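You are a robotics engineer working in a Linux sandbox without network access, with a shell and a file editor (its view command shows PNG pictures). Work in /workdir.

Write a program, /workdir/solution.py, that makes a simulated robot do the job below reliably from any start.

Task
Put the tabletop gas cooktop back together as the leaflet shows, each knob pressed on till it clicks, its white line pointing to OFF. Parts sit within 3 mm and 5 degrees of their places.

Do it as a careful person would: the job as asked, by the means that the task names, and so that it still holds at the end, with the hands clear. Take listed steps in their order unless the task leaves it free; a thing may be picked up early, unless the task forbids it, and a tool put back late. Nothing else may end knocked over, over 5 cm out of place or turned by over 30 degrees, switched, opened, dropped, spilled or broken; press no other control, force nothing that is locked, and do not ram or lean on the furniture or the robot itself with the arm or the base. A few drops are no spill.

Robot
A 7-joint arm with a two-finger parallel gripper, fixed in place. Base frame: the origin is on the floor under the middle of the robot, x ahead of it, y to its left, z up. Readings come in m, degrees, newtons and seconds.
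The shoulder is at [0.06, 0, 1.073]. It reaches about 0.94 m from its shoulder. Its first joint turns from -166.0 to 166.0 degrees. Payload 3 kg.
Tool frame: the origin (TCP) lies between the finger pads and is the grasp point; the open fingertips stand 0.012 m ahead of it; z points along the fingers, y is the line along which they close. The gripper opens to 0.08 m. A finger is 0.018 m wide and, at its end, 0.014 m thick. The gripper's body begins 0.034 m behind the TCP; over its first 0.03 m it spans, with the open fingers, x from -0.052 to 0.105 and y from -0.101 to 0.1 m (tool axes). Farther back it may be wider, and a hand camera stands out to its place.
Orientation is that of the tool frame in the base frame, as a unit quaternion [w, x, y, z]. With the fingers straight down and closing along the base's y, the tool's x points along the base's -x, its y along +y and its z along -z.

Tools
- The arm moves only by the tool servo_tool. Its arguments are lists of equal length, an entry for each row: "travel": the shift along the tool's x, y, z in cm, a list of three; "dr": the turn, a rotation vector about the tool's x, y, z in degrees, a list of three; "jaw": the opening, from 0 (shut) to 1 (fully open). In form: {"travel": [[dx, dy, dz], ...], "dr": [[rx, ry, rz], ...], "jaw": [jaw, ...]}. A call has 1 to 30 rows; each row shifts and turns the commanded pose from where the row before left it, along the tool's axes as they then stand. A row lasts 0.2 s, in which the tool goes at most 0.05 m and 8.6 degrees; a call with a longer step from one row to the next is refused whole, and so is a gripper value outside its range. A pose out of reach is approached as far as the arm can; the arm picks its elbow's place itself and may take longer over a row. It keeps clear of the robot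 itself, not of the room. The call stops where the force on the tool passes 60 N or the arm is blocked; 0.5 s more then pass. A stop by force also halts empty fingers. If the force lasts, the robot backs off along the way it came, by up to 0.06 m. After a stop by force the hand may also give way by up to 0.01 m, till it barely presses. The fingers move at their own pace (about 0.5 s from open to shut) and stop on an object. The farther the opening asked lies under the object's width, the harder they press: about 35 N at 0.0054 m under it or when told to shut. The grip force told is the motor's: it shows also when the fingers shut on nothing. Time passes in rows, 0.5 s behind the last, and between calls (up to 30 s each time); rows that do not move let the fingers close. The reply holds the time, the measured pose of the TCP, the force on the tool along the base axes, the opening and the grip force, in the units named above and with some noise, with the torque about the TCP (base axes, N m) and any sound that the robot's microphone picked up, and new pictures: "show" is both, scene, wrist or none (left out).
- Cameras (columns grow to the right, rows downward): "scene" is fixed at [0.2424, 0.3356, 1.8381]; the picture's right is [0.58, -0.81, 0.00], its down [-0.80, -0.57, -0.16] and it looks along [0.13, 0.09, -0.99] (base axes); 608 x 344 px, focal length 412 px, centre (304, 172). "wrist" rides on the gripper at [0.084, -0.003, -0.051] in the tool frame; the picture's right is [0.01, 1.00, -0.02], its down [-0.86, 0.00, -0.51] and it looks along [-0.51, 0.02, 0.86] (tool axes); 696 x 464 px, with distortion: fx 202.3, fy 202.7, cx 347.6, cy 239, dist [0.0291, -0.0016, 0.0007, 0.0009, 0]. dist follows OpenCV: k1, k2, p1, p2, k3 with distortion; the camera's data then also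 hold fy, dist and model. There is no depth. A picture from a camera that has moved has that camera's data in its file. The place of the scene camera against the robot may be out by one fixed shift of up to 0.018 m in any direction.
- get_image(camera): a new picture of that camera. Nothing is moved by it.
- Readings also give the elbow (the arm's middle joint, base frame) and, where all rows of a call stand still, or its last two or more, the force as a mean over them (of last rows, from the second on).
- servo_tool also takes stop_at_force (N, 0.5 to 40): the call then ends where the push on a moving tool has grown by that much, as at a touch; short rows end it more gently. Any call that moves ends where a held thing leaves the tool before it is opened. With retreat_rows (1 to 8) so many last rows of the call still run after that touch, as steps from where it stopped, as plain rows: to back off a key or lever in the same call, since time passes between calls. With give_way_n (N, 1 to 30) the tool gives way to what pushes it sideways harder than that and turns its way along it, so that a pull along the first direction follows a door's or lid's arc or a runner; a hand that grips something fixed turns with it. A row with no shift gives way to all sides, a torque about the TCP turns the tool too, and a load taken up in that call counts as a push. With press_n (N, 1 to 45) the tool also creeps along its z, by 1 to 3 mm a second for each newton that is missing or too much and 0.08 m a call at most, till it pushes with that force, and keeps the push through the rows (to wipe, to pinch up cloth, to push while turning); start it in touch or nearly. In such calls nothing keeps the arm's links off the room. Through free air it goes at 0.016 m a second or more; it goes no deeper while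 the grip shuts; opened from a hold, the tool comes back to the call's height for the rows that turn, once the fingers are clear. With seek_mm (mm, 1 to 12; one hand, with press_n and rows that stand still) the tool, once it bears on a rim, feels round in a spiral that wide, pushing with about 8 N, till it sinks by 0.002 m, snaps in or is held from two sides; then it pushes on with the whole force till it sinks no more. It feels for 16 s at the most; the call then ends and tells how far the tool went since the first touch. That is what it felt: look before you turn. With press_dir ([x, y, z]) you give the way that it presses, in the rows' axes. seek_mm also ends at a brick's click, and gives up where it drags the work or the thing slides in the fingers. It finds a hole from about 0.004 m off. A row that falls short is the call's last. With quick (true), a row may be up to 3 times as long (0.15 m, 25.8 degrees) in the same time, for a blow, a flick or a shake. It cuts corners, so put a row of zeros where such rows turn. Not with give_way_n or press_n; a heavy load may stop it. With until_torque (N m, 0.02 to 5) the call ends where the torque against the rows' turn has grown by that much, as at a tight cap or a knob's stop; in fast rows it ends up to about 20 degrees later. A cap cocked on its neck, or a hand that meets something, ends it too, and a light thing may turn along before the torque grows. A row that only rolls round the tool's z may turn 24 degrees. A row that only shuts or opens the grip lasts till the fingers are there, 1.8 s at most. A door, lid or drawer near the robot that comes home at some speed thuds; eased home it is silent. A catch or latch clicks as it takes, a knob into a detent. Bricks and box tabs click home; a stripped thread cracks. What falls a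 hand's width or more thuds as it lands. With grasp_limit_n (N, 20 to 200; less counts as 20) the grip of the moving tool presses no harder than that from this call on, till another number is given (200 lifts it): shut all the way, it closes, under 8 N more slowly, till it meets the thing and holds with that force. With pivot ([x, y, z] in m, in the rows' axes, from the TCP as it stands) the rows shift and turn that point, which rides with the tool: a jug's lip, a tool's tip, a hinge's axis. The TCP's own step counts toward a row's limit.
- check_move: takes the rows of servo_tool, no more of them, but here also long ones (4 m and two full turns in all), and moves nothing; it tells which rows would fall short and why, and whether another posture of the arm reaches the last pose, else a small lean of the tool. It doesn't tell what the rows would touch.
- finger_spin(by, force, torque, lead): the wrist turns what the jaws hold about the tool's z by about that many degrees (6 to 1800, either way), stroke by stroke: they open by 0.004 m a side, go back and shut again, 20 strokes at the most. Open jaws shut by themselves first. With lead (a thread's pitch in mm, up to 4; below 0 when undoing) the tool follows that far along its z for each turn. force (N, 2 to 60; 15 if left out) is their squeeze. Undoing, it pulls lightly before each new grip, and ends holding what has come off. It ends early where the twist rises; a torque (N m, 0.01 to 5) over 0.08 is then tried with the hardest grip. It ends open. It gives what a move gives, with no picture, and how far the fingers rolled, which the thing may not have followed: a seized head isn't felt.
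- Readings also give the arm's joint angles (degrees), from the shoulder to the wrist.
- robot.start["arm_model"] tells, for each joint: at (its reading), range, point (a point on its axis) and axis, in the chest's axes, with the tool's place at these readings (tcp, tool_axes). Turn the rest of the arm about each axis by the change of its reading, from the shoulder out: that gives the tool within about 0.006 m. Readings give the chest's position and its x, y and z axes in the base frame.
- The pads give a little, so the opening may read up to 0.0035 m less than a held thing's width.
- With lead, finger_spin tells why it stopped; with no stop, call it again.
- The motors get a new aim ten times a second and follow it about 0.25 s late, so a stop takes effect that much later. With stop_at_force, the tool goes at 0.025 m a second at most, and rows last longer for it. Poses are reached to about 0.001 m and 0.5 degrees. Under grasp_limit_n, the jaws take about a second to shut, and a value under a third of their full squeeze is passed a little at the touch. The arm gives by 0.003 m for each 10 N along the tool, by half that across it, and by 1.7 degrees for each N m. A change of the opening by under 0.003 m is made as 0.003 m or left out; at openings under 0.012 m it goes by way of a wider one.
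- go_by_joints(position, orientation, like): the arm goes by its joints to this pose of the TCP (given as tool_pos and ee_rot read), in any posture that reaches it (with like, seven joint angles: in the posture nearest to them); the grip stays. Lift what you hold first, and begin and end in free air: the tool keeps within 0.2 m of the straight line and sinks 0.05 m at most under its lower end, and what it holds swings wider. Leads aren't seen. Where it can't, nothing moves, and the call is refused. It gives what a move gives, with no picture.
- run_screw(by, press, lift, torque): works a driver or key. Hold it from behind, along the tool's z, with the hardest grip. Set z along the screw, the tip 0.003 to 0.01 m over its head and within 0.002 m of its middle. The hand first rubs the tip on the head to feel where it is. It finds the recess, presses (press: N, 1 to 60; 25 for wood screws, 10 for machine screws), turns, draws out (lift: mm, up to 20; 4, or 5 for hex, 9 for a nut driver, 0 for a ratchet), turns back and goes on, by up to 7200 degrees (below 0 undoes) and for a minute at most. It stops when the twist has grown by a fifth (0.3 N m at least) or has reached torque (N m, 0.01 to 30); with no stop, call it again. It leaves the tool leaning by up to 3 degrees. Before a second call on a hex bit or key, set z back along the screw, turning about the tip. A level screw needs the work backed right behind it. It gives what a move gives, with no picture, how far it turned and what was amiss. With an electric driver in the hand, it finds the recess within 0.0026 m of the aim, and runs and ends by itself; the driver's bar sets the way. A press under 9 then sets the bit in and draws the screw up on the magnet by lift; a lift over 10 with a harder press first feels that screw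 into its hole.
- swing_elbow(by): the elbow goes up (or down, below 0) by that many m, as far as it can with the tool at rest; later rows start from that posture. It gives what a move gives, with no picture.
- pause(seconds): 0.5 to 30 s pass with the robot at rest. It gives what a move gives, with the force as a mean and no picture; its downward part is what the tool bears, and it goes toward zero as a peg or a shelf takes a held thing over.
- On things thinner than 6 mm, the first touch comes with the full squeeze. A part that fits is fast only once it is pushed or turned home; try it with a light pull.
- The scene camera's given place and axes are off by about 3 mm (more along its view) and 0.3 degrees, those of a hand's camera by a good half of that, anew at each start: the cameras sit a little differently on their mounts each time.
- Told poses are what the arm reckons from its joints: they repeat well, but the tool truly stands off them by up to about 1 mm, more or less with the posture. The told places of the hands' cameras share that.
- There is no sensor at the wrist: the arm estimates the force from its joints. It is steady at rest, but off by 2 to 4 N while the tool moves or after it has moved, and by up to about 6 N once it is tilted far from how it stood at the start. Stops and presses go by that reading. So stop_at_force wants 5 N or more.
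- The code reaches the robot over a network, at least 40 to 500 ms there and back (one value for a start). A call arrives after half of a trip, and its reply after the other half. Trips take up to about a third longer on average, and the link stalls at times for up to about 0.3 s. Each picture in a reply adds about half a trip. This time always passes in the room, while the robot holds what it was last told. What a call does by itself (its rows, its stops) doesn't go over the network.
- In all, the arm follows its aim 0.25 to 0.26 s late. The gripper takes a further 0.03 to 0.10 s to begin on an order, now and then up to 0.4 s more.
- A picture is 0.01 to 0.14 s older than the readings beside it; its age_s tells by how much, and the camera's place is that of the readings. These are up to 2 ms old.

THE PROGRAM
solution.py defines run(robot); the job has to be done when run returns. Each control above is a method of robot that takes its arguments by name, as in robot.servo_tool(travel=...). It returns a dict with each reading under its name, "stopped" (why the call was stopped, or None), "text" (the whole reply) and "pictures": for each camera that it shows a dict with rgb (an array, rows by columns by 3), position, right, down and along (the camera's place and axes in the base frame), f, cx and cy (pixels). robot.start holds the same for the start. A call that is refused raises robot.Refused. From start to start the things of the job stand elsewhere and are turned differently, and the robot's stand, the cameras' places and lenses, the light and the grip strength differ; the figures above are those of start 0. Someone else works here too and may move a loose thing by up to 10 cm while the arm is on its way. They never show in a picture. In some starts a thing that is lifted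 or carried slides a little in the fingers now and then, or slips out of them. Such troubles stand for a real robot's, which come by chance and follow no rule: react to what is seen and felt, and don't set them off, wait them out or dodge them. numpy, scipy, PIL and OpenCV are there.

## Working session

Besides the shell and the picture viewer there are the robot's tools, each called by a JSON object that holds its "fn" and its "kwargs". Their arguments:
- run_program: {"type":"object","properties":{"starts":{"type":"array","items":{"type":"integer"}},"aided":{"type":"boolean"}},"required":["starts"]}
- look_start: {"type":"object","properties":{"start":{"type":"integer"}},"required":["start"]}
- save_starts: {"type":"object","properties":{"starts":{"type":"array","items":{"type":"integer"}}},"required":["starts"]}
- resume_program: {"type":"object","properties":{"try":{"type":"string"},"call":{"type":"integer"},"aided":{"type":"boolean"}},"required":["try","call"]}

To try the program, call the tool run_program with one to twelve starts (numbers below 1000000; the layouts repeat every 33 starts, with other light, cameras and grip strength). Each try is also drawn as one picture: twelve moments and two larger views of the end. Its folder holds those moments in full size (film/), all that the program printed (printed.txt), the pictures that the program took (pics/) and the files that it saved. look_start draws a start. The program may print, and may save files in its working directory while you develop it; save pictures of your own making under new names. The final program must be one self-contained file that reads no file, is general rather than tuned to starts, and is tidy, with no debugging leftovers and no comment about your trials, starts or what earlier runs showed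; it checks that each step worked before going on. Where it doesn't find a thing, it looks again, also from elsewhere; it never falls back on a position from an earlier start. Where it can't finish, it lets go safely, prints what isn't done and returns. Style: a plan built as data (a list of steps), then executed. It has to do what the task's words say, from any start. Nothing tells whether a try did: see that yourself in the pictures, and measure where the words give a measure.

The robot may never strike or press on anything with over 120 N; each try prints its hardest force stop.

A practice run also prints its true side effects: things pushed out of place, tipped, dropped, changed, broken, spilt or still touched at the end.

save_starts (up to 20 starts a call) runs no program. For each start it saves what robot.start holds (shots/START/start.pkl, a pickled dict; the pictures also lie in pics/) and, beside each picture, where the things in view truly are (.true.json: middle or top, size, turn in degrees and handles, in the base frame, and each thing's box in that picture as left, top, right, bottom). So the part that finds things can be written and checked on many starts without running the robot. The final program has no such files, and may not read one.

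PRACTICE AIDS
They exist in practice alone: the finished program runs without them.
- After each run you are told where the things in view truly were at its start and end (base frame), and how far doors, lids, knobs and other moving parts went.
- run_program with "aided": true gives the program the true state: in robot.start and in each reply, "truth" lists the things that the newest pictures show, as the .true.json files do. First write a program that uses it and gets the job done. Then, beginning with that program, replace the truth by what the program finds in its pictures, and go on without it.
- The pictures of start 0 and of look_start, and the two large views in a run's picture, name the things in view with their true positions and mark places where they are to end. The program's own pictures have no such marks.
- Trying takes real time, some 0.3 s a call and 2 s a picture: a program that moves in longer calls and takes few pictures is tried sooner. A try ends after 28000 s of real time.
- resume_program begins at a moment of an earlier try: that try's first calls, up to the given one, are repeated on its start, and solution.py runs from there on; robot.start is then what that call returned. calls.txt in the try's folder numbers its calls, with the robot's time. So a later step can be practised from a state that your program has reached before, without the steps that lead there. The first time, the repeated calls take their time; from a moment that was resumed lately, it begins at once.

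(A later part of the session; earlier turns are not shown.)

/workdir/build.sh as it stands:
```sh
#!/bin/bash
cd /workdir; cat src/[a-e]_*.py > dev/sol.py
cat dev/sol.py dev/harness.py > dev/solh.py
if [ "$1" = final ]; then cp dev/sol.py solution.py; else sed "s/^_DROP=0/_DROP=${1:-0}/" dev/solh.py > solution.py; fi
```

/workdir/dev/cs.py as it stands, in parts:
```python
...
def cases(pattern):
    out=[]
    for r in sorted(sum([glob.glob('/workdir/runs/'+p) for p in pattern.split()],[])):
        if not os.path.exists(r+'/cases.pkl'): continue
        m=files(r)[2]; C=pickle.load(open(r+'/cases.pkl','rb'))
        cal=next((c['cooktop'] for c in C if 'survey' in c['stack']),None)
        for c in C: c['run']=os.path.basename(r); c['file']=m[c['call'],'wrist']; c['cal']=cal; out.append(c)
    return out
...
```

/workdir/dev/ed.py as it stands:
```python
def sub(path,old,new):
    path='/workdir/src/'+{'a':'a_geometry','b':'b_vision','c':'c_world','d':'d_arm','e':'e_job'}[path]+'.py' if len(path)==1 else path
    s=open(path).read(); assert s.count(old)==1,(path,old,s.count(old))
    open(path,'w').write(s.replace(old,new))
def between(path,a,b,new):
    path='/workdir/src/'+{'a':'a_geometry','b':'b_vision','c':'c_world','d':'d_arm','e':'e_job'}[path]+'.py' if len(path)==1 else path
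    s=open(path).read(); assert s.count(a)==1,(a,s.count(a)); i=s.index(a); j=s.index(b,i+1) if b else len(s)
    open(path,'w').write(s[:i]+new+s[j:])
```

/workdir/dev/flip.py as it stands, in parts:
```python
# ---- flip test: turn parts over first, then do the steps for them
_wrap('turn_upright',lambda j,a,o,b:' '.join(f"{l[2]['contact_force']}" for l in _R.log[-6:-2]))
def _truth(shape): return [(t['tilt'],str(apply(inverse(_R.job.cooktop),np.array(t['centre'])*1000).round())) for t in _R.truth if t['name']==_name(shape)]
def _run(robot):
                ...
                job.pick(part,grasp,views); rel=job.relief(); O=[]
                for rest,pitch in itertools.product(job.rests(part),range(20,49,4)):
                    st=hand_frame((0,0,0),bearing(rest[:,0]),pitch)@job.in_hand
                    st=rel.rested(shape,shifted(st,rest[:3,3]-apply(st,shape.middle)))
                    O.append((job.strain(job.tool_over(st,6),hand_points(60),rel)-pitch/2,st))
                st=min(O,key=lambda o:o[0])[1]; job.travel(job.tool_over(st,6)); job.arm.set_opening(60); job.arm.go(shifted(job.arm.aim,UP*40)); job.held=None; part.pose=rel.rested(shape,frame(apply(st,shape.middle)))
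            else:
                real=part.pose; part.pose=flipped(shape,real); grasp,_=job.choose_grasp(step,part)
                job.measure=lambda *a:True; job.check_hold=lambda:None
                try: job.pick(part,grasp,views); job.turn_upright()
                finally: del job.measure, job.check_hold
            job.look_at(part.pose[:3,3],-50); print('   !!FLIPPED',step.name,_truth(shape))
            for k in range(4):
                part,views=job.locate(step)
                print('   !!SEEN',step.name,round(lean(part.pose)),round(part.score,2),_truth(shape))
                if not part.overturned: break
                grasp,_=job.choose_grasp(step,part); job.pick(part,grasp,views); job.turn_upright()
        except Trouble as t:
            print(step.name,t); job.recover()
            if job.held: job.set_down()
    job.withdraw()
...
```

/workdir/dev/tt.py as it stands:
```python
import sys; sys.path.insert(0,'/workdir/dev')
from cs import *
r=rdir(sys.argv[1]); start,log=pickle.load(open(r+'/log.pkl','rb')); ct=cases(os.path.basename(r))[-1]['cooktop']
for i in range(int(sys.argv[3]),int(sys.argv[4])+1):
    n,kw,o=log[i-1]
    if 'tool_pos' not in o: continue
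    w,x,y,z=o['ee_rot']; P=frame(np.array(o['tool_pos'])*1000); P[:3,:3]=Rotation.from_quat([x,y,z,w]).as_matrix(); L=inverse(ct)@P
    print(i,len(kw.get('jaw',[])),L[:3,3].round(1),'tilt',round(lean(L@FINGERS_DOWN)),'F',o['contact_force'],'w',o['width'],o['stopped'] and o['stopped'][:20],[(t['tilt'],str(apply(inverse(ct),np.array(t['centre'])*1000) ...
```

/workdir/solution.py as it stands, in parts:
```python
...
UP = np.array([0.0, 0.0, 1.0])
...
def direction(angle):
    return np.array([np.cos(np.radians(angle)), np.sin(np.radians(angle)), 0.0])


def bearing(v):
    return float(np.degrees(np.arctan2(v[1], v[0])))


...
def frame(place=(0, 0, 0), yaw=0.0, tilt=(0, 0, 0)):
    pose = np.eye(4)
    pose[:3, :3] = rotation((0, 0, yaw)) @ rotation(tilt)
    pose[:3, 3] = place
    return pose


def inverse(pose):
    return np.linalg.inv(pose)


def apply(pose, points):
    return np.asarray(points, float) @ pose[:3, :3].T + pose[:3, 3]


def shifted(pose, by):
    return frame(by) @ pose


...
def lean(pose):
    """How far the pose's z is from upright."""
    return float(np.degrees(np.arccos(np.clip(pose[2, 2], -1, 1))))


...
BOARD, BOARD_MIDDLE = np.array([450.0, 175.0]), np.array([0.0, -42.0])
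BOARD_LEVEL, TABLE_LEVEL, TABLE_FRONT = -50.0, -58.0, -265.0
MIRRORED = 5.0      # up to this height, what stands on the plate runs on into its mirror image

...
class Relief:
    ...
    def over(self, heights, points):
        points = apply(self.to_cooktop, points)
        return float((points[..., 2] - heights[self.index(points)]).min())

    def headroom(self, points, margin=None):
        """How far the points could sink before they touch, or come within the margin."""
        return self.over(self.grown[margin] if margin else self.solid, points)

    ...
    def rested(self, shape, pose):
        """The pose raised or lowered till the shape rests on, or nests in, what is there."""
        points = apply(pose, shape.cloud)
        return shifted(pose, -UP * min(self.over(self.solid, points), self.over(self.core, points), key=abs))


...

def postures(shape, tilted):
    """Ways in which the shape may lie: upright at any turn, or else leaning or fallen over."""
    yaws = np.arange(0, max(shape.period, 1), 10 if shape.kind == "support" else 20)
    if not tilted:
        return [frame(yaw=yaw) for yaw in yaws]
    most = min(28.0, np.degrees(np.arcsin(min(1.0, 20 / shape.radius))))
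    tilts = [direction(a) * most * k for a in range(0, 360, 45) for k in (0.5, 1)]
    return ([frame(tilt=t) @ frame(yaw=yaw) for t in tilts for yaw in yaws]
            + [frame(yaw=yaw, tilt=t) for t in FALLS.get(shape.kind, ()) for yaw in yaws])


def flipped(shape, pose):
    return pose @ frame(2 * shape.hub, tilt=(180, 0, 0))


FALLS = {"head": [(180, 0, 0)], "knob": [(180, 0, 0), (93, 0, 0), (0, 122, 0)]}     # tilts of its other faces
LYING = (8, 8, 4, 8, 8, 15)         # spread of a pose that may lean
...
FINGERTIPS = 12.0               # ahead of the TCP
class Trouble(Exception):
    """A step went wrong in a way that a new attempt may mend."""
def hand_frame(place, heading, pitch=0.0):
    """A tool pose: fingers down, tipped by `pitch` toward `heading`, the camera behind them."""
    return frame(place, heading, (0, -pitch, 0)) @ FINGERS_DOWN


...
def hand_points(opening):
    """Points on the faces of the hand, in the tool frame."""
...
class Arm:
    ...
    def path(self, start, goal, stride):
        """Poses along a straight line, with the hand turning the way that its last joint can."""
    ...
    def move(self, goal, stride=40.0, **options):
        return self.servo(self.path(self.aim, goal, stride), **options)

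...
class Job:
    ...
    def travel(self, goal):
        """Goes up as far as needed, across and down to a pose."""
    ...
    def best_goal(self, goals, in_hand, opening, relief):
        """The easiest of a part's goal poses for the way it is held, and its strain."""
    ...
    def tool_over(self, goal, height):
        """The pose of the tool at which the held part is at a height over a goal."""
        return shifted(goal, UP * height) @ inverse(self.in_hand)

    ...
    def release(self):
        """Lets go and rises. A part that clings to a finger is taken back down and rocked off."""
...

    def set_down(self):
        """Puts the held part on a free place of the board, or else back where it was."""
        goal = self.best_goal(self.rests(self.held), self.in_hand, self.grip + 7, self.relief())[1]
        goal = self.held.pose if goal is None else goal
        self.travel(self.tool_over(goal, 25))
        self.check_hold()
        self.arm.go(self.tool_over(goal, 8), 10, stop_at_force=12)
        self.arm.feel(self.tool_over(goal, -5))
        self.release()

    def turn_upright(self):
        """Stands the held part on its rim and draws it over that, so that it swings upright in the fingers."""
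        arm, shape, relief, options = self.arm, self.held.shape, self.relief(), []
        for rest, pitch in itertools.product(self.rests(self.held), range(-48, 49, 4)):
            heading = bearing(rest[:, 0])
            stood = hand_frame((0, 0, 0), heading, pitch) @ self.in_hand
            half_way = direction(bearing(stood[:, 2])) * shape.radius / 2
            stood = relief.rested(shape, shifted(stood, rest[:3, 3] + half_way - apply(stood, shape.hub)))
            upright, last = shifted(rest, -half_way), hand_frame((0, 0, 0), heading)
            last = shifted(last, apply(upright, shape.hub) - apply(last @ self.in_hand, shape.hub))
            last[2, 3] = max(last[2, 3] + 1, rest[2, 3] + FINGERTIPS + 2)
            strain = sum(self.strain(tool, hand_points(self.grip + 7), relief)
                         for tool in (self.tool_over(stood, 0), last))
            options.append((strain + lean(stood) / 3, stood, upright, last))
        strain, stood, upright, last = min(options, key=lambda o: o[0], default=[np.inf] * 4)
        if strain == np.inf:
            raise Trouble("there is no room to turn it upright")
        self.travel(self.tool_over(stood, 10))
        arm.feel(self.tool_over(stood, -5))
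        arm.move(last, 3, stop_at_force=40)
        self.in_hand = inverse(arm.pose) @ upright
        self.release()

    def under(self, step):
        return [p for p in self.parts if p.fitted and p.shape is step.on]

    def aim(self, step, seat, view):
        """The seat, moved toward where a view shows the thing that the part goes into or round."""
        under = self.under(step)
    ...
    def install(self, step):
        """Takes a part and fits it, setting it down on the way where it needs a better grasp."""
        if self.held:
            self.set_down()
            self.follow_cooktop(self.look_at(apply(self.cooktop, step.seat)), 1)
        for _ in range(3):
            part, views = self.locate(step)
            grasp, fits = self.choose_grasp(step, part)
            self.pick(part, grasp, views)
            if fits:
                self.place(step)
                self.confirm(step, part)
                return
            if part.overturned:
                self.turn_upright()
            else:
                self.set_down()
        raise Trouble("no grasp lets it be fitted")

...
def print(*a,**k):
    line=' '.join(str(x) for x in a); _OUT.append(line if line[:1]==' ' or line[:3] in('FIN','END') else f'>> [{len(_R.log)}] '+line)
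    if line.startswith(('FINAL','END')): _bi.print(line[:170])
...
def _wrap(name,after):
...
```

View /workdir/runs/023_start2/film.png

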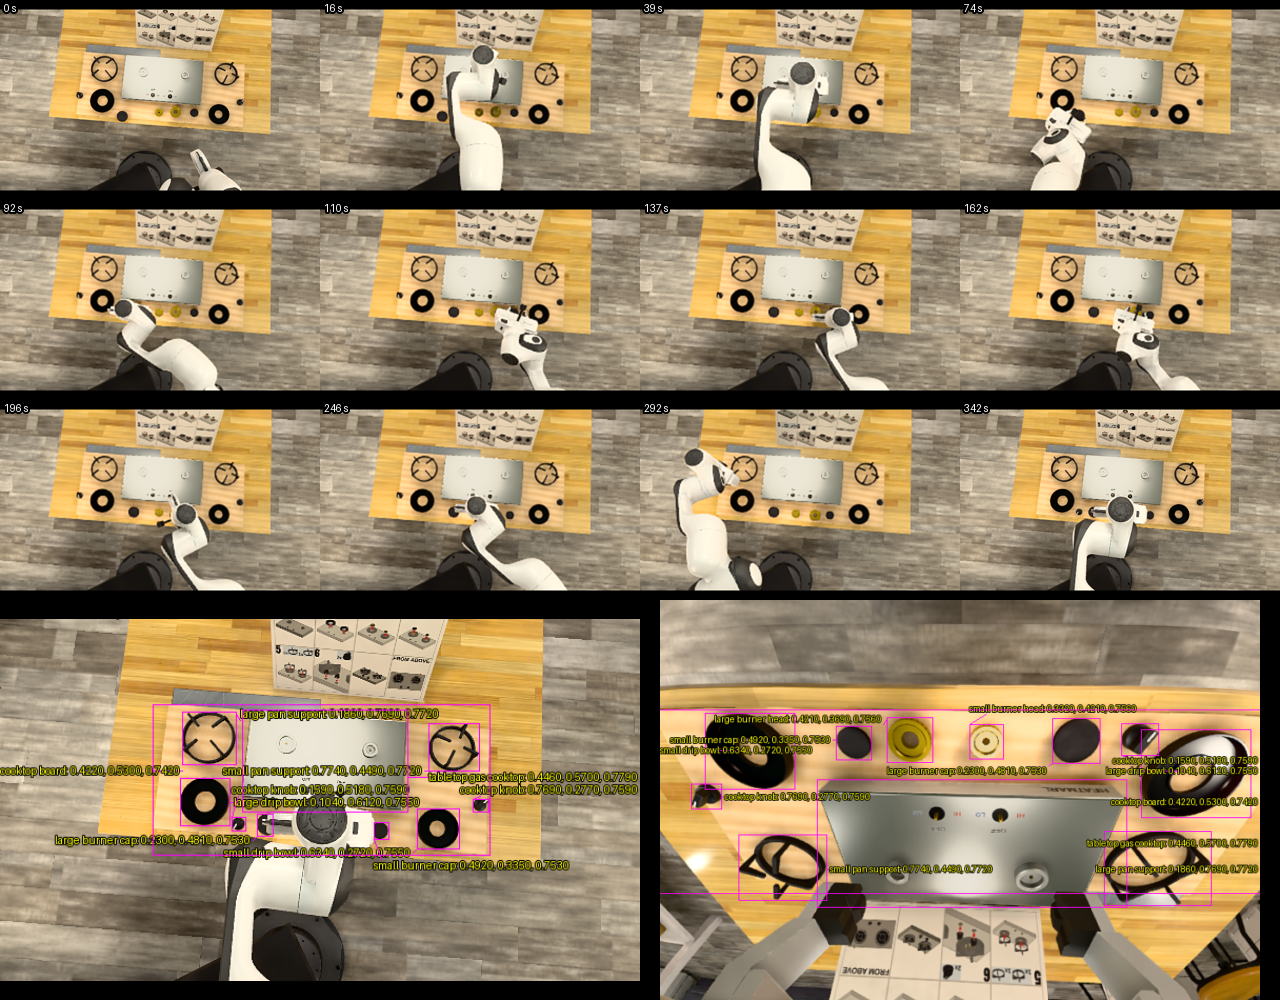

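```bash
cd /workdir && python - <<'E'
import sys; sys.path.insert(0,'dev')
from ed import *
between('e','    def turn_upright(self):','    def under(self, step):','''    def turn_upright(self):
        """Draws the held part over the board's edge, which catches its rim and swings it upright."""
        shape, relief, points, options = self.held.shape, self.relief(), hand_points(self.grip + 7), []

        def holding(hub, heading, pitch):
            tool = hand_frame((0, 0, 0), heading, pitch)
            return shifted(tool, hub - apply(tool @ self.in_hand, shape.hub))

        for edge, turn in itertools.product(self.cooktop @ BOARD_EDGES, (0, 180)):
            upright, heading = edge @ frame((-shape.radius - 8, 0, 0)), bearing(edge[:, 0]) + turn
            last = holding(apply(upright, shape.hub + UP), heading, 0)
            last[2, 3] = max(last[2, 3], edge[2, 3] + FINGERTIPS + 2)
            if relief.headroom(apply(upright, shape.cloud), 8) < -5:
                continue
            beside = apply(edge, (0.6 * shape.radius, 0, TABLE_LEVEL - BOARD_LEVEL + shape.radius + 3))
            for pitch in range(-48, 49, 4):
                first = holding(beside, heading, pitch)
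                strain = self.strain(first, points, relief) + self.strain(last, points, relief)
                options.append((strain + lean(first @ self.in_hand) / 3, first, last, upright))
        strain, first, last, upright = min(options, key=lambda o: o[0], default=[np.inf] * 4)
        if strain == np.inf:
            raise Trouble("there is no room to turn it upright")
        self.travel(first)
        self.arm.move(last, 3, stop_at_force=35)
        self.in_hand = inverse(self.arm.pose) @ upright
        self.release()

''')
sub('a','''MIRRORED = 5.0 ''','''BOARD_EDGES = np.array([frame((*BOARD_MIDDLE + BOARD * at, BOARD_LEVEL), yaw)      # with x pointing outward
                        for k in np.linspace(-0.8, 0.8, 17)
                        for at, yaw in (((1, k), 0), ((-1, k), 180), ((1.15 * k, -1), 270))])
MIRRORED = 5.0 ''')
sub('c',"(93, 0, 0)","(85, 0, 0), (-85, 0, 0)")
E
./build.sh && cat dev/flip.py >> solution.py && python -c "import solution"
```

```text
(no output)
```

{"fn": "run_program", "kwargs": {"starts": [2], "aided": true}}

```text
start 2: the program ran to its end; ended at 279 s after 121 calls; force stops 0; side effects: hob cap large on the floor; picture: runs/024_start2/film.png
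truly, at the start (base frame, m): large drip bowl middle [0.104, 0.612, 0.755], turned -31.0 degrees; large burner head middle [0.431, 0.384, 0.756], turned 21.0 degrees; large burner cap middle [0.165, 0.488, 0.753], turned -133.0 degrees; large pan support middle [0.186, 0.769, 0.772], turned -31.0 degrees; small drip bowl middle [0.634, 0.272, 0.755], turned 128.0 degrees; small burner head middle [0.35, 0.42, 0.756], turned 54.0 degrees; small burner cap middle [0.519, 0.336, 0.753], turned -89.0 degrees; small pan support middle [0.774, 0.449, 0.772], turned -7.0 degrees; cooktop knob middle [0.005, 0.693, 0.759], turned 174.0 degrees; cooktop knob middle [0.769, 0.277, 0.759], turned -73.0 degrees
truly, at the end (base frame, m): large drip bowl middle [0.104, 0.612, 0.755], turned -31.0 degrees; large burner head middle [0.439, 0.386, 0.756], turned 21.0 degrees; large burner cap middle [0.099, 0.381, 0.005], turned -116.0 degrees; large pan support middle [0.186, 0.769, 0.772], turned -31.0 degrees; small drip bowl middle [0.634, 0.272, 0.755], turned 128.0 degrees; small burner head middle [0.354, 0.414, 0.756], turned -112.0 degrees; small burner cap middle [0.261, 0.461, 0.753], turned 101.0 degrees; small pan support middle [0.774, 0.449, 0.772], turned -7.0 degrees; cooktop knob middle [0.508, 0.311, 0.76], turned -40.0 degrees; cooktop knob middle [0.769, 0.278, 0.759], turned -73.0 degrees; tabletop gas cooktop middle [0.446, 0.57, 0.779], turned -31.0 degrees; cooktop board middle [0.423, 0.531, 0.742], turned -31.0 degrees
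END cpu 28 calls 121 t 278 fmax 9
```

```bash
cd /workdir && tail -n +15 runs/024_start2/trace.txt | cut -c1-150 | head -90
```

```text
  [23 t=56 cpu=0.1] measure large burner cap True 1.00 at [-199.4 -209.8  -49.5] yaw 31 lean 0.1 ERR [ 0.1 -0.3  1.3] tilt 0.1/0
  [23 t=56 cpu=0.1] choose_grasp w=58 cost 46.0 fits=False at [-1.9  1.1 -0.7] twist 132 tilt 48 slack 346
      [30] ## servo_tool {} ['stopped in row 4: the held thing left the tool; the commanded pose is now the measured one'] [1.4, -0.6, 1.6] 0.0
>> [30] large burner cap the arm was stopped: stopped in row 4: the held thing left the tool; the commanded pose is now the measured one
      [31] ## servo_tool {} ['heard: thud'] [1.1, 0.8, 1.0] 0.0
  [35 t=83 cpu=0.1] measure small burner cap True 1.00 at [ 182.3 -159.4  -49.3] yaw 31 lean 0.1 ERR [-0.1 -0.2  1.6] tilt 0.1/0
  [35 t=83 cpu=0.1] choose_grasp w=44 cost 46.0 fits=False at [-1.6  1.6 -0.7] twist 189 tilt 48 slack 298
  [46] release at [-103.5 -187.   -50. ] yaw -90 lean 0.0 F [0.4, -2.9, 8.0]
  [49 t=123 cpu=0.4] turn_upright [1.3, -0.2, 0.8] [2.2, 0.4, 1.4] [0.4, -2.9, 8.0] [0.9, -1.5, 0.2]
   !!FLIPPED small burner cap [(0, '[-103. -184.  -43.]')]
  [54 t=129 cpu=0.1] measure small burner cap True 1.00 at [-102.7 -184.4  -49.6] yaw -90 lean 0.0 ERR [ 0.2 -1.   1.2] tilt 0.0/0
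   !!SEEN small burner cap 0 1.0 [(0, '[-103. -184.  -43.]')]
  [56 t=133 cpu=0.1] measure large burner head True 0.82 at [  82.3 -163.2  -49.8] yaw 31 lean 0.1 ERR [ 0.1 -0.3  0.5] tilt 0.1/0
  [56 t=133 cpu=0.1] choose_grasp w=57 cost 46.0 fits=False at [-1.6  1.6  3.7] twist 180 tilt 48 slack 327
      [64] ## servo_tool {} ['stopped in row 1: the held thing left the tool; the commanded pose is now the measured one'] [1.9, 2.2, 1.4] 0.0
>> [64] large burner head the arm was stopped: stopped in row 1: the held thing left the tool; the commanded pose is now the measured one
  [69 t=162 cpu=0.3] measure small burner head True 0.79 at [  -5.6 -173.2  -50.1] yaw 31 lean 0.1 ERR [0.4 0.  0.2] tilt 0.1/0
  [69 t=162 cpu=0.1] choose_grasp w=43 cost 46.0 fits=False at [-1.6  1.6  3.7] twist 170 tilt 48 slack 348
  [80] release at [   0.  -187.5  -50. ] yaw -90 lean 0.0 F [-1.4, -0.8, 4.4]
  [83 t=199 cpu=0.4] turn_upright [0.8, 1.4, 0.9] [1.7, 0.3, 2.9] [-1.4, -0.8, 4.4] [2.5, -0.9, 0.6]
   !!FLIPPED small burner head [(0, '[   1. -177.  -40.]')]
  [88 t=206 cpu=0.1] measure small burner head True 0.85 at [   0.7 -176.8  -49.9] yaw -90 lean 0.0 ERR [-0.  -0.3  0.4] tilt 0.0/0
   !!SEEN small burner head 0 0.85 [(0, '[   1. -177.  -40.]')]
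  [90 t=210 cpu=0.1] measure cooktop knob True 0.96 at [-442.  -115.5  -49.8] yaw -156 lean 0.2 ERR [-0.1 -0.2  0.7] tilt 0.2/0 dyaw -0.7
  [90 t=210 cpu=0.1] choose_grasp w=13 cost 0.0 fits=False at [ 0.   2.2 27.2] twist 169 tilt 48 slack 189
  [94 t=221 cpu=0.1] measure cooktop knob True 0.96 at [-442.  -115.4  -49.9] yaw -156 lean 0.1 ERR [-0.1 -0.1  0.6] tilt 0.1/0 dyaw -0.7
  [99 t=229 cpu=0.1] check_hold w=12.2 score 0.77 d=[-1.1  0.1  0.7] r=[ 0.   0.2 -0. ] ERR [ 0.4 -0.3  0.3] tilt 0.2/0 dyaw -0.2 at [-441.1 -116.1  -
   !!FLIPPED left knob [(101, '[ 186. -186.  -36.]'), (0, '[427. -81. -37.]')]
  [111 t=253 cpu=1.2] measure cooktop knob False 0.96 at [ 180. -170.  -50.] yaw 31 lean 0.0 ERR [ 3.5 16.9 -0.4] tilt 0.0/101 dyaw 40.0
  [113 t=260 cpu=0.0] measure cooktop knob True 0.82 at [ 192.1 -176.6  -30.1] yaw -112 lean 128.7 ERR [ 1.   0.9 -2.1] tilt 128.7/101 dyaw -103.0
  [115 t=265 cpu=1.4] measure cooktop knob True 0.77 at [ 192.6 -175.5  -34.2] yaw 172 lean 100.4 ERR [-0.3  0.2 -0.3] tilt 100.4/101 dyaw -178.6
   !!SEEN left knob 100 0.77 [(101, '[ 186. -186.  -36.]'), (0, '[427. -81. -37.]')]
  [115 t=265 cpu=0.1] choose_grasp w=35 cost 11.2 fits=False at [ 6.6 -2.4  0.4] twist -10 tilt 30 slack 306
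  [118 t=272 cpu=0.1] measure cooktop knob True 0.83 at [ 192.3 -175.5  -33.6] yaw -8 lean 100.7 ERR [-0.5  0.1  0.3] tilt 100.7/101 dyaw 0.8
>> [118] left knob something has come in the way
END cpu 28 calls 121 t 278 fmax 9
```

```bash
cd /workdir && python dev/tt.py 024_start2 'large burner cap' 27 32;  python dev/tt.py 024_start2 'large burner head' 60 66; python dev/tt.py 024_start2 'small burner cap' 43 48; python dev/tt.py 024_start2 'small burner head' 78 82; grep -c . runs/024_start2/calls.txt; ls runs/024_start2/ runs/024_start2/film
```

```text
27 1 [-200.8 -211.4   -7.9] tilt 48 F [1.8, 1.0, 3.4] w 0.0709 None [(0, '[-200. -210.  -43.]')]
28 8 [-201.  -211.5  -29.2] tilt 48 F [1.7, 0.8, 3.1] w 0.0709 None [(0, '[-200. -210.  -43.]')]
29 1 [-201.  -211.5  -29. ] tilt 48 F [1.7, 0.8, 3.1] w 0.0569 None [(0, '[-200. -210.  -43.]')]
30 4 [-200.8 -211.4   -5. ] tilt 48 F [1.4, -0.6, 1.6] w 0.0 stopped in row 4: th [(161, '[-196. -346. -497.]')]
31 1 [-200.8 -211.4   -4.5] tilt 48 F [1.1, 0.8, 1.0] w 0.0 None [(0, '[-202. -335. -791.]')]
32 4 [-201.2 -211.9   25.3] tilt 48 F [1.4, 2.9, 0.6] w 0.0 None [(0, '[-202. -335. -791.]')]
60 1 [  81.2 -165.5   -2.8] tilt 48 F [-0.1, 0.0, 3.7] w 0.0706 None [(0, '[  82. -163.  -40.]')]
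61 8 [  82.  -164.9  -25. ] tilt 48 F [1.5, 1.4, 2.9] w 0.0706 None [(0, '[  82. -163.  -40.]')]
62 1 [  81.9 -164.9  -24.8] tilt 48 F [1.4, 1.7, 3.0] w 0.0572 None [(0, '[  82. -163.  -40.]')]
63 4 [  81.4 -165.    -0.4] tilt 48 F [1.8, 1.8, 0.6] w 0.058 None [(2, '[  88. -158.  -40.]')]
64 2 [  81.5 -165.2    6.9] tilt 48 F [1.9, 2.2, 1.4] w 0.0 stopped in row 1: th [(0, '[  88. -157.  -40.]')]
65 1 [  81.5 -165.1    6.9] tilt 48 F [1.8, 2.4, 1.3] w 0.0 None [(0, '[  88. -157.  -40.]')]
66 4 [  81.4 -164.7   36.5] tilt 48 F [0.1, 0.2, 2.0] w 0.0 None [(0, '[  88. -157.  -40.]')]
43 3 [ 181.8 -162.4   57.7] tilt 48 F [1.3, 1.3, 0.8] w 0.0425 None [(0, '[ 182. -159.   44.]')]
44 23 [-103.8 -240.2   58.3] tilt 32 F [1.3, -0.2, 0.8] w 0.0425 None [(80, '[-104. -227.   53.]')]
45 6 [-103.5 -240.4  -27.6] tilt 32 F [2.2, 0.4, 1.4] w 0.0425 None [(80, '[-104. -227.  -33.]')]
46 16 [-104.2 -193.5  -25.7] tilt 0 F [0.4, -2.9, 8.0] w 0.0428 None [(26, '[-104. -186.  -38.]')]
47 1 [-104.2 -193.6  -25.7] tilt 0 F [0.9, -1.5, 0.2] w 0.0497 None [(0, '[-103. -184.  -43.]')]
48 4 [-103.7 -194.1    5.8] tilt 0 F [0.2, -1.3, 0.9] w 0.0497 None [(0, '[-103. -184.  -43.]')]
78 23 [  -0.2 -239.7   55.5] tilt 28 F [0.8, 1.4, 0.9] w 0.0425 None [(76, '[  -1. -225.   50.]')]
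79 6 [  -0.4 -239.8  -28.4] tilt 28 F [1.7, 0.3, 2.9] w 0.0425 None [(76, '[  -1. -225.  -34.]')]
80 16 [   0.2 -194.1  -24.3] tilt 0 F [-1.4, -0.8, 4.4] w 0.0425 None [(33, '[  -0. -185.  -37.]')]
81 1 [  -0.8 -194.2  -25.5] tilt 0 F [2.5, -0.9, 0.6] w 0.0497 None [(0, '[   1. -177.  -40.]')]
82 4 [  -0.2 -194.6    9. ] tilt 0 F [1.9, -2.1, 1.3] w 0.0497 None [(0, '[   1. -177.  -40.]')]
121
runs/024_start2/:
calls.txt
cases.pkl
film
film.png
log.pkl
pics
printed.txt
solution.py
trace.txt

runs/024_start2/film:
00_0s.png
01_18s.png
02_35s.png
03_62s.png
04_83s.png
05_105s.png
06_122s.png
07_149s.png
08_181s.png
09_218s.png
10_244s.png
11_279s.png
```

```bash
cd /workdir && python - <<'E'
import sys; sys.path.insert(0,'dev')
from cs import *
for r,call in (('024_start2',118),('023_start2',136)):
    c=next(c for c in cases(r) if c['call']==call)
    for n,p,f,h in c['parts']:
        if lean(p)>50: print(p[2,:3], lean(p), bearing(p[2,:3]))
from ed import *
sub('e','''                strain = self.strain(first, points, relief) + self.strain(last, points, relief)
                options.append((strain + lean(first @ self.in_hand) / 3, first, last, upright))
''','''                tipped = inverse(edge) @ first @ self.in_hand
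                if tipped[0, 2] > -0.2:
                    strain = self.strain(first, points, relief) + self.strain(last, points, relief)
                    options.append((strain + lean(tipped) / 3, first, last, upright))
''')
E
./build.sh && cat dev/flip.py >> solution.py && python -c "import solution"
```

```text
[-0. -0. -1.] 179.93451582799332 -130.65022157541972
[ 0.92 -0.34 -0.18] 100.40864276847682 -20.016203282073082
[-0.39  0.92  0.08] 85.48557365683051 112.975044617849
```

{"fn": "run_program", "kwargs": {"starts": [2], "aided": true}}

```text
start 2: the program ran to its end; ended at 408 s after 179 calls; force stops 0; side effects: none; picture: runs/025_start2/film.png
truly, at the start (base frame, m): large drip bowl middle [0.104, 0.612, 0.755], turned -31.0 degrees; large burner head middle [0.431, 0.384, 0.756], turned 21.0 degrees; large burner cap middle [0.165, 0.488, 0.753], turned -133.0 degrees; large pan support middle [0.186, 0.769, 0.772], turned -31.0 degrees; small drip bowl middle [0.634, 0.272, 0.755], turned 128.0 degrees; small burner head middle [0.35, 0.42, 0.756], turned 54.0 degrees; small burner cap middle [0.519, 0.336, 0.753], turned -89.0 degrees; small pan support middle [0.774, 0.449, 0.772], turned -7.0 degrees; cooktop knob middle [0.005, 0.693, 0.759], turned 174.0 degrees; cooktop knob middle [0.769, 0.277, 0.759], turned -73.0 degrees
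truly, at the end (base frame, m): large drip bowl middle [0.075, 0.662, 0.755], turned -33.0 degrees; large burner head middle [0.393, 0.421, 0.756], turned 19.0 degrees; large burner cap middle [0.684, 0.209, 0.753], turned 135.0 degrees; large pan support middle [0.163, 0.816, 0.772], turned -33.0 degrees; small drip bowl middle [0.591, 0.301, 0.755], turned 126.0 degrees; small burner head middle [0.314, 0.461, 0.756], turned 51.0 degrees; small burner cap middle [0.732, 0.18, 0.745], turned 11.0 degrees; small pan support middle [0.738, 0.472, 0.772], turned -10.0 degrees; cooktop knob middle [-0.021, 0.747, 0.759], turned 171.0 degrees; cooktop knob middle [0.163, 0.482, 0.755], turned 172.0 degrees; tabletop gas cooktop middle [0.415, 0.606, 0.779], turned -33.0 degrees; cooktop board middle [0.389, 0.568, 0.742], turned -33.0 degrees
END cpu 58 calls 179 t 408 fmax 31
```

```bash
cd /workdir && tail -n +15 runs/025_start2/trace.txt | grep -v release | cut -c1-150 | head -90
```

```text
  [25 t=59 cpu=0.1] measure large burner cap True 0.99 at [-199.3 -209.7  -49.6] yaw 31 lean 0.0 ERR [ 0.2 -0.1  1.4] tilt 0.0/0
  [25 t=59 cpu=0.1] choose_grasp w=58 cost 46.0 fits=False at [-1.9  1.1 -0.7] twist 132 tilt 48 slack 346
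      [37] !!MOVED large drip bowl [0.104, 0.612, 0.755] 0 -> [0.085, 0.641, 0.755] 0
      [37] !!MOVED large burner head [0.431, 0.384, 0.756] 0 -> [0.406, 0.406, 0.756] 0
      [37] !!MOVED large pan support [0.186, 0.769, 0.772] 0 -> [0.17, 0.797, 0.772] 0
      [37] !!MOVED small drip bowl [0.634, 0.272, 0.755] 0 -> [0.607, 0.289, 0.755] 0
      [37] !!MOVED small burner head [0.35, 0.42, 0.756] 0 -> [0.327, 0.444, 0.756] 0
      [37] !!MOVED small burner cap [0.519, 0.336, 0.753] 0 -> [0.494, 0.357, 0.753] 0
      [37] !!MOVED small pan support [0.774, 0.449, 0.772] 0 -> [0.751, 0.463, 0.772] 0
  [40 t=98 cpu=0.4] turn_upright [1.4, 0.4, 0.2] [0.5, -1.3, 0.9] [14.1, -7.3, 13.7] [1.3, -0.6, 0.7]
   !!FLIPPED large burner cap [(90, '[ 425. -182.  -29.]')]
  [45 t=103 cpu=0.2] measure large burner cap False 0.99 at [ 413. -182.  -50.] yaw -0 lean 0.0 ERR [-10.7   6.1 -13. ] tilt 0.0/90
  [47 t=106 cpu=0.3] measure large burner cap False 0.57 at [ 420.4 -178.5  -35.4] yaw 39 lean 50.9 ERR [ 0.9  0.6 -1.1] tilt 50.9/90
>> [47] large burner cap it isn't where it was seen
      [49] !!MOVED cooktop board [0.422, 0.53, 0.742] 0 -> [0.4, 0.553, 0.742] 0
      [49] !!MOVED tabletop gas cooktop [0.446, 0.57, 0.779] 0 -> [0.425, 0.592, 0.779] 0
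  [50 t=112 cpu=0.2] measure small burner cap False 1.00 at [ 183.2 -158.6  -48.8] yaw 31 lean 0.2 ERR [ 25.9 -21.1   2.2] tilt 0.2/0
  [52 t=115 cpu=0.1] measure small burner cap True 1.00 at [ 150.2 -154.8  -49.2] yaw 31 lean 0.0 ERR [-0.5 -0.9  1.7] tilt 0.0/0
  [52 t=115 cpu=0.1] choose_grasp w=44 cost 46.0 fits=False at [-1.6  1.6 -0.7] twist 186 tilt 48 slack 303
      [64] !!MOVED large drip bowl [0.085, 0.641, 0.755] 0 -> [0.073, 0.657, 0.755] 0
      [64] !!MOVED large burner head [0.406, 0.406, 0.756] 0 -> [0.392, 0.418, 0.756] 0
      [64] !!MOVED large burner cap [0.714, 0.19, 0.766] 90 -> [0.692, 0.201, 0.769] 101
      [64] !!MOVED large pan support [0.17, 0.797, 0.772] 0 -> [0.16, 0.812, 0.772] 0
      [64] !!MOVED small drip bowl [0.607, 0.289, 0.755] 0 -> [0.591, 0.299, 0.755] 0
      [64] !!MOVED small burner head [0.327, 0.444, 0.756] 0 -> [0.313, 0.458, 0.756] 0
      [64] !!MOVED small pan support [0.751, 0.463, 0.772] 0 -> [0.737, 0.471, 0.772] 0
      [65] !!MOVED large burner cap [0.692, 0.201, 0.769] 101 -> [0.684, 0.208, 0.753] 180
  [67 t=158 cpu=0.4] turn_upright [1.4, 0.2, -0.3] [0.2, -2.5, 5.2] [9.8, -7.0, 1.6] [2.5, -1.9, 0.9]
   !!FLIPPED small burner cap [(0, '[ 445. -184.  -51.]')]
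  [72 t=163 cpu=0.2] measure small burner cap False 1.00 at [ 420. -182.  -50.] yaw -0 lean 0.0 ERR [-20.7  14.6   9. ] tilt 0.0/0
  [74 t=165 cpu=0.1] measure small burner cap True 1.00 at [ 445.5 -184.6  -56.9] yaw 31 lean 0.6 ERR [-0.1 -0.7  2.1] tilt 0.6/0
   !!SEEN small burner cap 1 1.0 [(0, '[ 445. -184.  -51.]')]
      [75] !!MOVED cooktop board [0.4, 0.553, 0.742] 0 -> [0.388, 0.565, 0.742] 0
      [75] !!MOVED tabletop gas cooktop [0.425, 0.592, 0.779] 0 -> [0.413, 0.604, 0.779] 0
  [76 t=169 cpu=0.3] measure large burner head False 0.88 at [  50.  -156.3  -50. ] yaw 31 lean 0.2 ERR [ 14.6 -11.9   0.4] tilt 0.1/0
  [78 t=172 cpu=0.3] measure large burner head True 0.61 at [  31.3 -154.   -49.8] yaw 30 lean 0.5 ERR [-0.2 -0.3  0.6] tilt 0.5/0
  [78 t=172 cpu=0.1] choose_grasp w=57 cost 46.0 fits=False at [-1.6  1.6  3.7] twist 173 tilt 48 slack 329
>> [89] large burner head the arm was stopped: stopped in row 1: the force on the tool changed by as much as was asked; the commanded pose now lies on
  [96 t=213 cpu=0.1] check_hold w=57.2 score 0.44 d=[-0.4 -0.1  0.3] r=[ 0.  -0.1  0. ] ERR [-0.3 -1.   9.2] tilt 179.3/0 at [  31.6 -154.5    2.8] ya
  [104 t=229 cpu=0.3] measure small burner head True 0.80 at [ -56.9 -160.4  -50.1] yaw 31 lean 0.1 ERR [-0.2 -0.7  0.3] tilt 0.1/0
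  [104 t=229 cpu=0.1] choose_grasp w=43 cost 46.0 fits=False at [-1.9  1.1  3.7] twist 149 tilt 48 slack 341
>> [116] small burner head the arm didn't get to its aim
  [123 t=269 cpu=0.1] check_hold w=42.8 score 0.63 d=[ 1.3 -0.4 -0.8] r=[-0.  -0.1 -0. ] ERR [ 0.7 -0.1 10.5] tilt 179.8/0 at [ -56.7 -160.7    4.1] y
  [131 t=284 cpu=1.1] measure cooktop knob False 0.97 at [-441.9 -115.6  -49.9] yaw -156 lean 0.2 ERR [ 28.  -49.2   0.7] tilt 0.2/0 dyaw 1.0
  [133 t=295 cpu=0.1] measure cooktop knob True 0.91 at [378.2 -84.2 -49.7] yaw -45 lean 0.0 ERR [-0.5 -0.   1. ] tilt 0.1/0 dyaw -0.6
  [133 t=295 cpu=0.1] choose_grasp w=13 cost 0.0 fits=False at [-0.  -2.2 27.7] twist 170 tilt 48 slack 158
  [137 t=307 cpu=0.1] measure cooktop knob True 0.92 at [378.2 -84.2 -49.6] yaw -44 lean 0.2 ERR [-0.5 -0.1  1.1] tilt 0.2/0 dyaw -0.2
  [142 t=314 cpu=0.0] check_hold w=12.2 score 0.91 d=[ 0.6  0.2 -0. ] r=[-0.2 -0.1 -0.2] ERR [ 0.2 -0.   1.9] tilt 0.1/0 dyaw -0.3 at [377.9 -84.4 -24
   !!FLIPPED left knob [(0, '[-491.  -88.  -37.]'), (93, '[ 177. -185.  -34.]')]
  [152 t=336 cpu=1.1] measure cooktop knob True 0.69 at [ 184.1 -172.4  -33.8] yaw 150 lean 94.6 ERR [ 1.   0.  -0.4] tilt 94.6/93 dyaw -0.5
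  [154 t=341 cpu=1.3] measure cooktop knob True 0.74 at [ 183.7 -173.4  -32.6] yaw 150 lean 94.1 ERR [ 0.2 -0.6  0.9] tilt 94.1/93 dyaw -0.8
   !!SEEN left knob 94 0.74 [(0, '[-491.  -88.  -37.]'), (93, '[ 177. -185.  -34.]')]
  [154 t=341 cpu=0.1] choose_grasp w=35 cost 18.7 fits=False at [ 0.4 -7.   1.2] twist -21 tilt 30 slack 306
  [157 t=348 cpu=1.5] measure cooktop knob True 0.70 at [ 183.6 -173.3  -32.6] yaw 150 lean 94.3 ERR [ 0.2 -0.4  0.8] tilt 94.3/93 dyaw -0.6
  [162 t=358 cpu=0.0] check_hold w=33.8 score 0.78 d=[ 0.6  0.6 -0.6] r=[ 0.   0.1 -0.1] ERR [-0.1 -0.9  1. ] tilt 94.2/93 dyaw -1.7 at [ 182.2 -173.5
      [166] !!MOVED large drip bowl [0.073, 0.657, 0.755] 0 -> [0.075, 0.662, 0.755] 0
      [166] !!MOVED large pan support [0.16, 0.812, 0.772] 0 -> [0.163, 0.816, 0.772] 0
      [166] !!MOVED small burner head [0.313, 0.458, 0.756] 0 -> [0.314, 0.461, 0.756] 0
      [166] !!MOVED cooktop board [0.388, 0.565, 0.742] 0 -> [0.389, 0.568, 0.742] 0
  [169 t=375 cpu=0.4] turn_upright [1.5, -1.9, 1.1] [1.9, -1.7, 1.4] [-4.4, -8.2, 4.1] [1.6, -0.4, 0.3]
  [172 t=378 cpu=1.2] measure cooktop knob False 0.70 at [-207.  -191.7  -50. ] yaw -90 lean 0.0 ERR [ 4.8 25.2  4.7] tilt 0.0/85 dyaw 67.2
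  [174 t=387 cpu=1.3] measure cooktop knob False 0.47 at [-329.5 -174.4  -47.4] yaw 117 lean 7.7 ERR [-90.4 104.1   7.2] tilt 7.7/85 dyaw -85.7
  [176 t=395 cpu=1.2] measure cooktop knob True 0.68 at [-328.1  -75.3   -9.3] yaw -142 lean 130.1 ERR [134.7 -80.8  19.5] tilt 130.1/0 dyaw 16.4
  [178 t=402 cpu=1.4] measure cooktop knob False 0.68 at [-328.1  -75.3   -9.3] yaw -142 lean 130.1 ERR [134.7 -80.8  19.5] tilt 130.1/0 dyaw 16.4
>> [178] left knob it isn't where it was seen
END cpu 58 calls 179 t 408 fmax 31
```

```bash
cd /workdir && python - <<'E'
import sys; sys.path.insert(0,'dev')
from ed import *
between('a','BOARD_EDGES =','MIRRORED = 5.0','')
between('e','    def turn_upright(self):','    def under(self, step):','')
between('e','    def set_down(self):','        self.travel(self.tool_over(goal, 25))','''    def righted(self, rests, relief):
        """The goal at which the overturned part in the hand is most nearly upright, and tips back."""
        shape, points, best = self.held.shape, hand_points(self.grip + 7), (np.inf, None)
        ledges = [self.cooktop @ frame((x, -62, 0), 90) for x in (-140, 140)]   # the camera can dip low there
        for rest, pitch in itertools.product(rests + ledges, range(-48, 61, 4)):
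            goal = hand_frame((0, 0, 0), bearing(rest[:, 0]), pitch) @ self.in_hand
            goal = relief.rested(shape, shifted(goal, rest[:3, 3] - apply(goal, shape.middle)))
            strain = self.strain(self.tool_over(goal, 0), points, relief) + max(lean(goal), 25) / 3
            best = min(best, (strain + lean(goal) / 100, goal), key=lambda b: b[0])
        return best[1]

    def set_down(self):
        """Puts the held part on a free place, or else back where it was."""
        rests, relief = self.rests(self.held), self.relief()
        if self.held.overturned:
            goal = self.righted(rests, relief)
        else:
            goal = self.best_goal(rests, self.in_hand, self.grip + 7, relief)[1]
        goal = self.held.pose if goal is None else goal
''')
sub('e','''            if part.overturned:
                self.turn_upright()
            else:
                self.set_down()
''','''            self.set_down()
''')
between('c','def postures(','def flipped','''FALLS = {"head": [(180, 0, 0), (90, 0, 0)], "cap": [(90, 0, 0)],        # the tilts of a part's other faces
         "knob": [(180, 0, 0), (85, 0, 0), (-85, 0, 0), (0, 122, 0), (50, 85, 0), (-50, 85, 0)]}


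def postures(shape, tilted):
    """Ways in which the shape may lie: upright at any turn, or else leaning or fallen over."""
    yaws = np.arange(0, max(shape.period, 1), 10 if shape.kind == "support" else 20)
    if not tilted:
        return [frame(yaw=yaw) for yaw in yaws]
    most = min(28.0, np.degrees(np.arcsin(min(1.0, 20 / shape.radius))))
    tilts = [direction(a) * most * k for a in range(0, 360, 45) for k in (0.5, 1)]
    return ([frame(tilt=t) @ frame(yaw=yaw) for t in tilts for yaw in yaws]
            + [frame(yaw=yaw, tilt=t) for t in FALLS.get(shape.kind, ()) for yaw in range(0, 360, 15)])


''')
sub('dev/flip.py',"_wrap('turn_upright',lambda j,a,o,b:' '.join(f\"{l[2]['contact_force']}\" for l in _R.log[-6:-2]))\n","")
s=open('dev/flip.py').read().replace('job.turn_upright()','job.set_down()').replace('job.check_hold=lambda:None','job.check_hold=lambda:None'); open('dev/flip.py','w').write(s)
E
./build.sh && cat dev/flip.py >> solution.py && python -c "import solution"
```

```text
(no output)
```

{"fn": "run_program", "kwargs": {"starts": [2], "aided": true}}

```text
start 2: the program ran to its end; ended at 322 s after 144 calls; force stops 0; side effects: none; picture: runs/026_start2/film.png
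truly, at the start (base frame, m): large drip bowl middle [0.104, 0.612, 0.755], turned -31.0 degrees; large burner head middle [0.431, 0.384, 0.756], turned 21.0 degrees; large burner cap middle [0.165, 0.488, 0.753], turned -133.0 degrees; large pan support middle [0.186, 0.769, 0.772], turned -31.0 degrees; small drip bowl middle [0.634, 0.272, 0.755], turned 128.0 degrees; small burner head middle [0.35, 0.42, 0.756], turned 54.0 degrees; small burner cap middle [0.519, 0.336, 0.753], turned -89.0 degrees; small pan support middle [0.774, 0.449, 0.772], turned -7.0 degrees; cooktop knob middle [0.005, 0.693, 0.759], turned 174.0 degrees; cooktop knob middle [0.769, 0.277, 0.759], turned -73.0 degrees
truly, at the end (base frame, m): large drip bowl middle [0.104, 0.612, 0.755], turned -31.0 degrees; large burner head middle [0.287, 0.568, 0.816], turned 83.0 degrees; large burner cap middle [0.289, 0.551, 0.803], turned -103.0 degrees; large pan support middle [0.186, 0.769, 0.772], turned -31.0 degrees; small drip bowl middle [0.634, 0.272, 0.755], turned 128.0 degrees; small burner head middle [0.301, 0.592, 0.819], turned 31.0 degrees; small burner cap middle [0.276, 0.627, 0.803], turned -164.0 degrees; small pan support middle [0.774, 0.449, 0.772], turned -7.0 degrees; cooktop knob middle [0.17, 0.522, 0.763], turned -1.0 degrees; cooktop knob middle [0.769, 0.277, 0.759], turned -73.0 degrees; tabletop gas cooktop middle [0.446, 0.57, 0.779], turned -31.0 degrees; cooktop board middle [0.422, 0.53, 0.742], turned -31.0 degrees
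END cpu 49 calls 144 t 322 fmax 5
```

```bash
cd /workdir && tail -n +15 runs/026_start2/trace.txt | cut -c1-150 | head -90
```

```text
  [23 t=57 cpu=0.1] measure large burner cap True 0.99 at [-199.4 -209.8  -49.5] yaw 31 lean 0.1 ERR [ 0.1 -0.2  1.3] tilt 0.1/0
  [23 t=57 cpu=0.1] choose_grasp w=58 cost 46.0 fits=False at [-1.9  1.1 -0.7] twist 132 tilt 48 slack 346
  [35] release at [-139.7  -69.3   24.8] yaw 152 lean 72.0 F [1.9, -0.5, 3.3]
   !!FLIPPED large burner cap [(180, '[-127.  -86.    7.]')]
  [43 t=97 cpu=0.2] measure large burner cap False 0.99 at [-139.7  -69.3   24.8] yaw 152 lean 72.0 ERR [ 1.  27.1 20.4] tilt 72.0/180
  [45 t=100 cpu=0.1] measure large burner cap True 1.00 at [-126.3  -86.7   -3.9] yaw 31 lean 0.1 ERR [-0.1 -0.8 -3.1] tilt 0.1/180
   !!SEEN large burner cap 0 1.0 [(180, '[-127.  -86.    7.]')]
  [47 t=103 cpu=0.1] measure small burner cap True 1.00 at [ 182.4 -159.1  -49.4] yaw 31 lean 0.1 ERR [ 0.  -0.1  1.4] tilt 0.1/0
  [47 t=103 cpu=0.1] choose_grasp w=44 cost 46.0 fits=False at [-1.6  1.6 -0.7] twist 189 tilt 48 slack 297
  [59] release at [-140.3  -69.1   24.3] yaw 166 lean 75.5 F [1.7, 0.9, 4.3]
   !!FLIPPED small burner cap [(154, '[-148.  -57.   15.]')]
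  [67 t=146 cpu=0.2] measure small burner cap True 0.82 at [-144.2  -60.9    4.5] yaw 159 lean 26.6 ERR [ 0.4 -2.2 -3.5] tilt 26.6/154
  [69 t=149 cpu=0.1] measure small burner cap True 0.82 at [-144.1  -61.     4.5] yaw 159 lean 26.3 ERR [ 0.4 -2.3 -3.4] tilt 26.3/154
   !!SEEN small burner cap 26 0.82 [(154, '[-148.  -57.   15.]')]
  [71 t=153 cpu=0.1] measure large burner head True 0.81 at [  82.5 -163.5  -49.8] yaw 37 lean 0.2 ERR [-0.  -0.7  0.5] tilt 0.2/0
  [71 t=153 cpu=0.1] choose_grasp w=57 cost 46.0 fits=False at [-1.9  1.1  3.7] twist 170 tilt 48 slack 330
      [83] !!MOVED small burner cap [0.288, 0.593, 0.811] 154 -> [0.285, 0.609, 0.803] 180
  [83] release at [-139.9  -71.3   39.2] yaw 152 lean 72.0 F [1.7, 1.3, 2.2]
      [84] !!MOVED small burner cap [0.285, 0.609, 0.803] 180 -> [0.278, 0.624, 0.803] 180
   !!FLIPPED large burner head [(158, '[-142.  -83.   20.]')]
  [91 t=195 cpu=0.4] measure large burner head False 0.81 at [-139.9  -71.3   39.2] yaw 152 lean 72.0 ERR [13.  17.5 22.5] tilt 72.0/158
>> [91] large burner head it isn't where it was seen
  [94 t=200 cpu=0.1] measure small burner head True 0.80 at [  -5.3 -173.1  -50.1] yaw 31 lean 0.1 ERR [0.6 0.  0.2] tilt 0.1/0
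  [94 t=200 cpu=0.1] choose_grasp w=43 cost 46.0 fits=False at [-1.9  1.1  3.7] twist 155 tilt 48 slack 353
      [106] !!MOVED large burner head [0.279, 0.567, 0.816] 158 -> [0.287, 0.568, 0.816] 158
  [106] release at [-140.2  -71.9   32.6] yaw 151 lean 71.9 F [0.9, 0.1, 4.8]
      [107] !!MOVED small burner cap [0.278, 0.624, 0.803] 180 -> [0.276, 0.627, 0.803] 180
   !!FLIPPED small burner head [(128, '[-136.  -51.   23.]')]
  [114 t=242 cpu=0.3] measure small burner head False 0.80 at [-140.2  -71.9   32.6] yaw 151 lean 71.9 ERR [-9.5 -7.9 12.9] tilt 71.9/128
  [116 t=246 cpu=0.3] measure small burner head False 0.46 at [-140.   -68.    43.8] yaw -92 lean 179.9 ERR [-12.3 -12.8  11.1] tilt 179.9/128
>> [116] small burner head it isn't where it was seen
  [119 t=253 cpu=0.1] measure cooktop knob True 0.95 at [-441.9 -115.9  -49.8] yaw -156 lean 0.1 ERR [-0.2 -0.4  0.8] tilt 0.1/0 dyaw -0.5
  [119 t=253 cpu=0.1] choose_grasp w=13 cost 0.0 fits=False at [ 0.   2.2 27.7] twist 169 tilt 48 slack 190
  [123 t=263 cpu=0.1] measure cooktop knob True 0.93 at [-441.9 -115.9  -49.8] yaw -156 lean 0.1 ERR [-0.2 -0.4  0.8] tilt 0.1/0 dyaw -0.6
  [128 t=271 cpu=0.0] check_hold w=12.2 score 0.93 d=[0.1 0.1 0.2] r=[-0.1 -0.2  0.1] ERR [-0.2 -0.6  0.9] tilt 0.3/0 dyaw -0.1 at [-442.4 -115.3  -24
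   !!FLIPPED left knob [(85, '[-213. -178.  -33.]'), (0, '[427. -82. -37.]')]
  [138 t=292 cpu=1.1] measure cooktop knob False 0.93 at [-220. -180.  -50.] yaw 31 lean 0.0 ERR [-7.4  2.  -3.4] tilt 0.0/85 dyaw 1.0
  [140 t=301 cpu=1.1] measure cooktop knob False 0.55 at [-215.7 -174.   -23.2] yaw 4 lean 165.4 ERR [ 0.5  1.8 -2.8] tilt 165.4/85 dyaw -25.4
  [142 t=310 cpu=1.1] measure cooktop knob False 0.50 at [-217.8 -170.1  -28.7] yaw -170 lean 153.5 ERR [ 0.3  3.5 -7.4] tilt 153.4/85 dyaw 160.0
>> [142] left knob it isn't where it was seen
END cpu 49 calls 144 t 322 fmax 5
```

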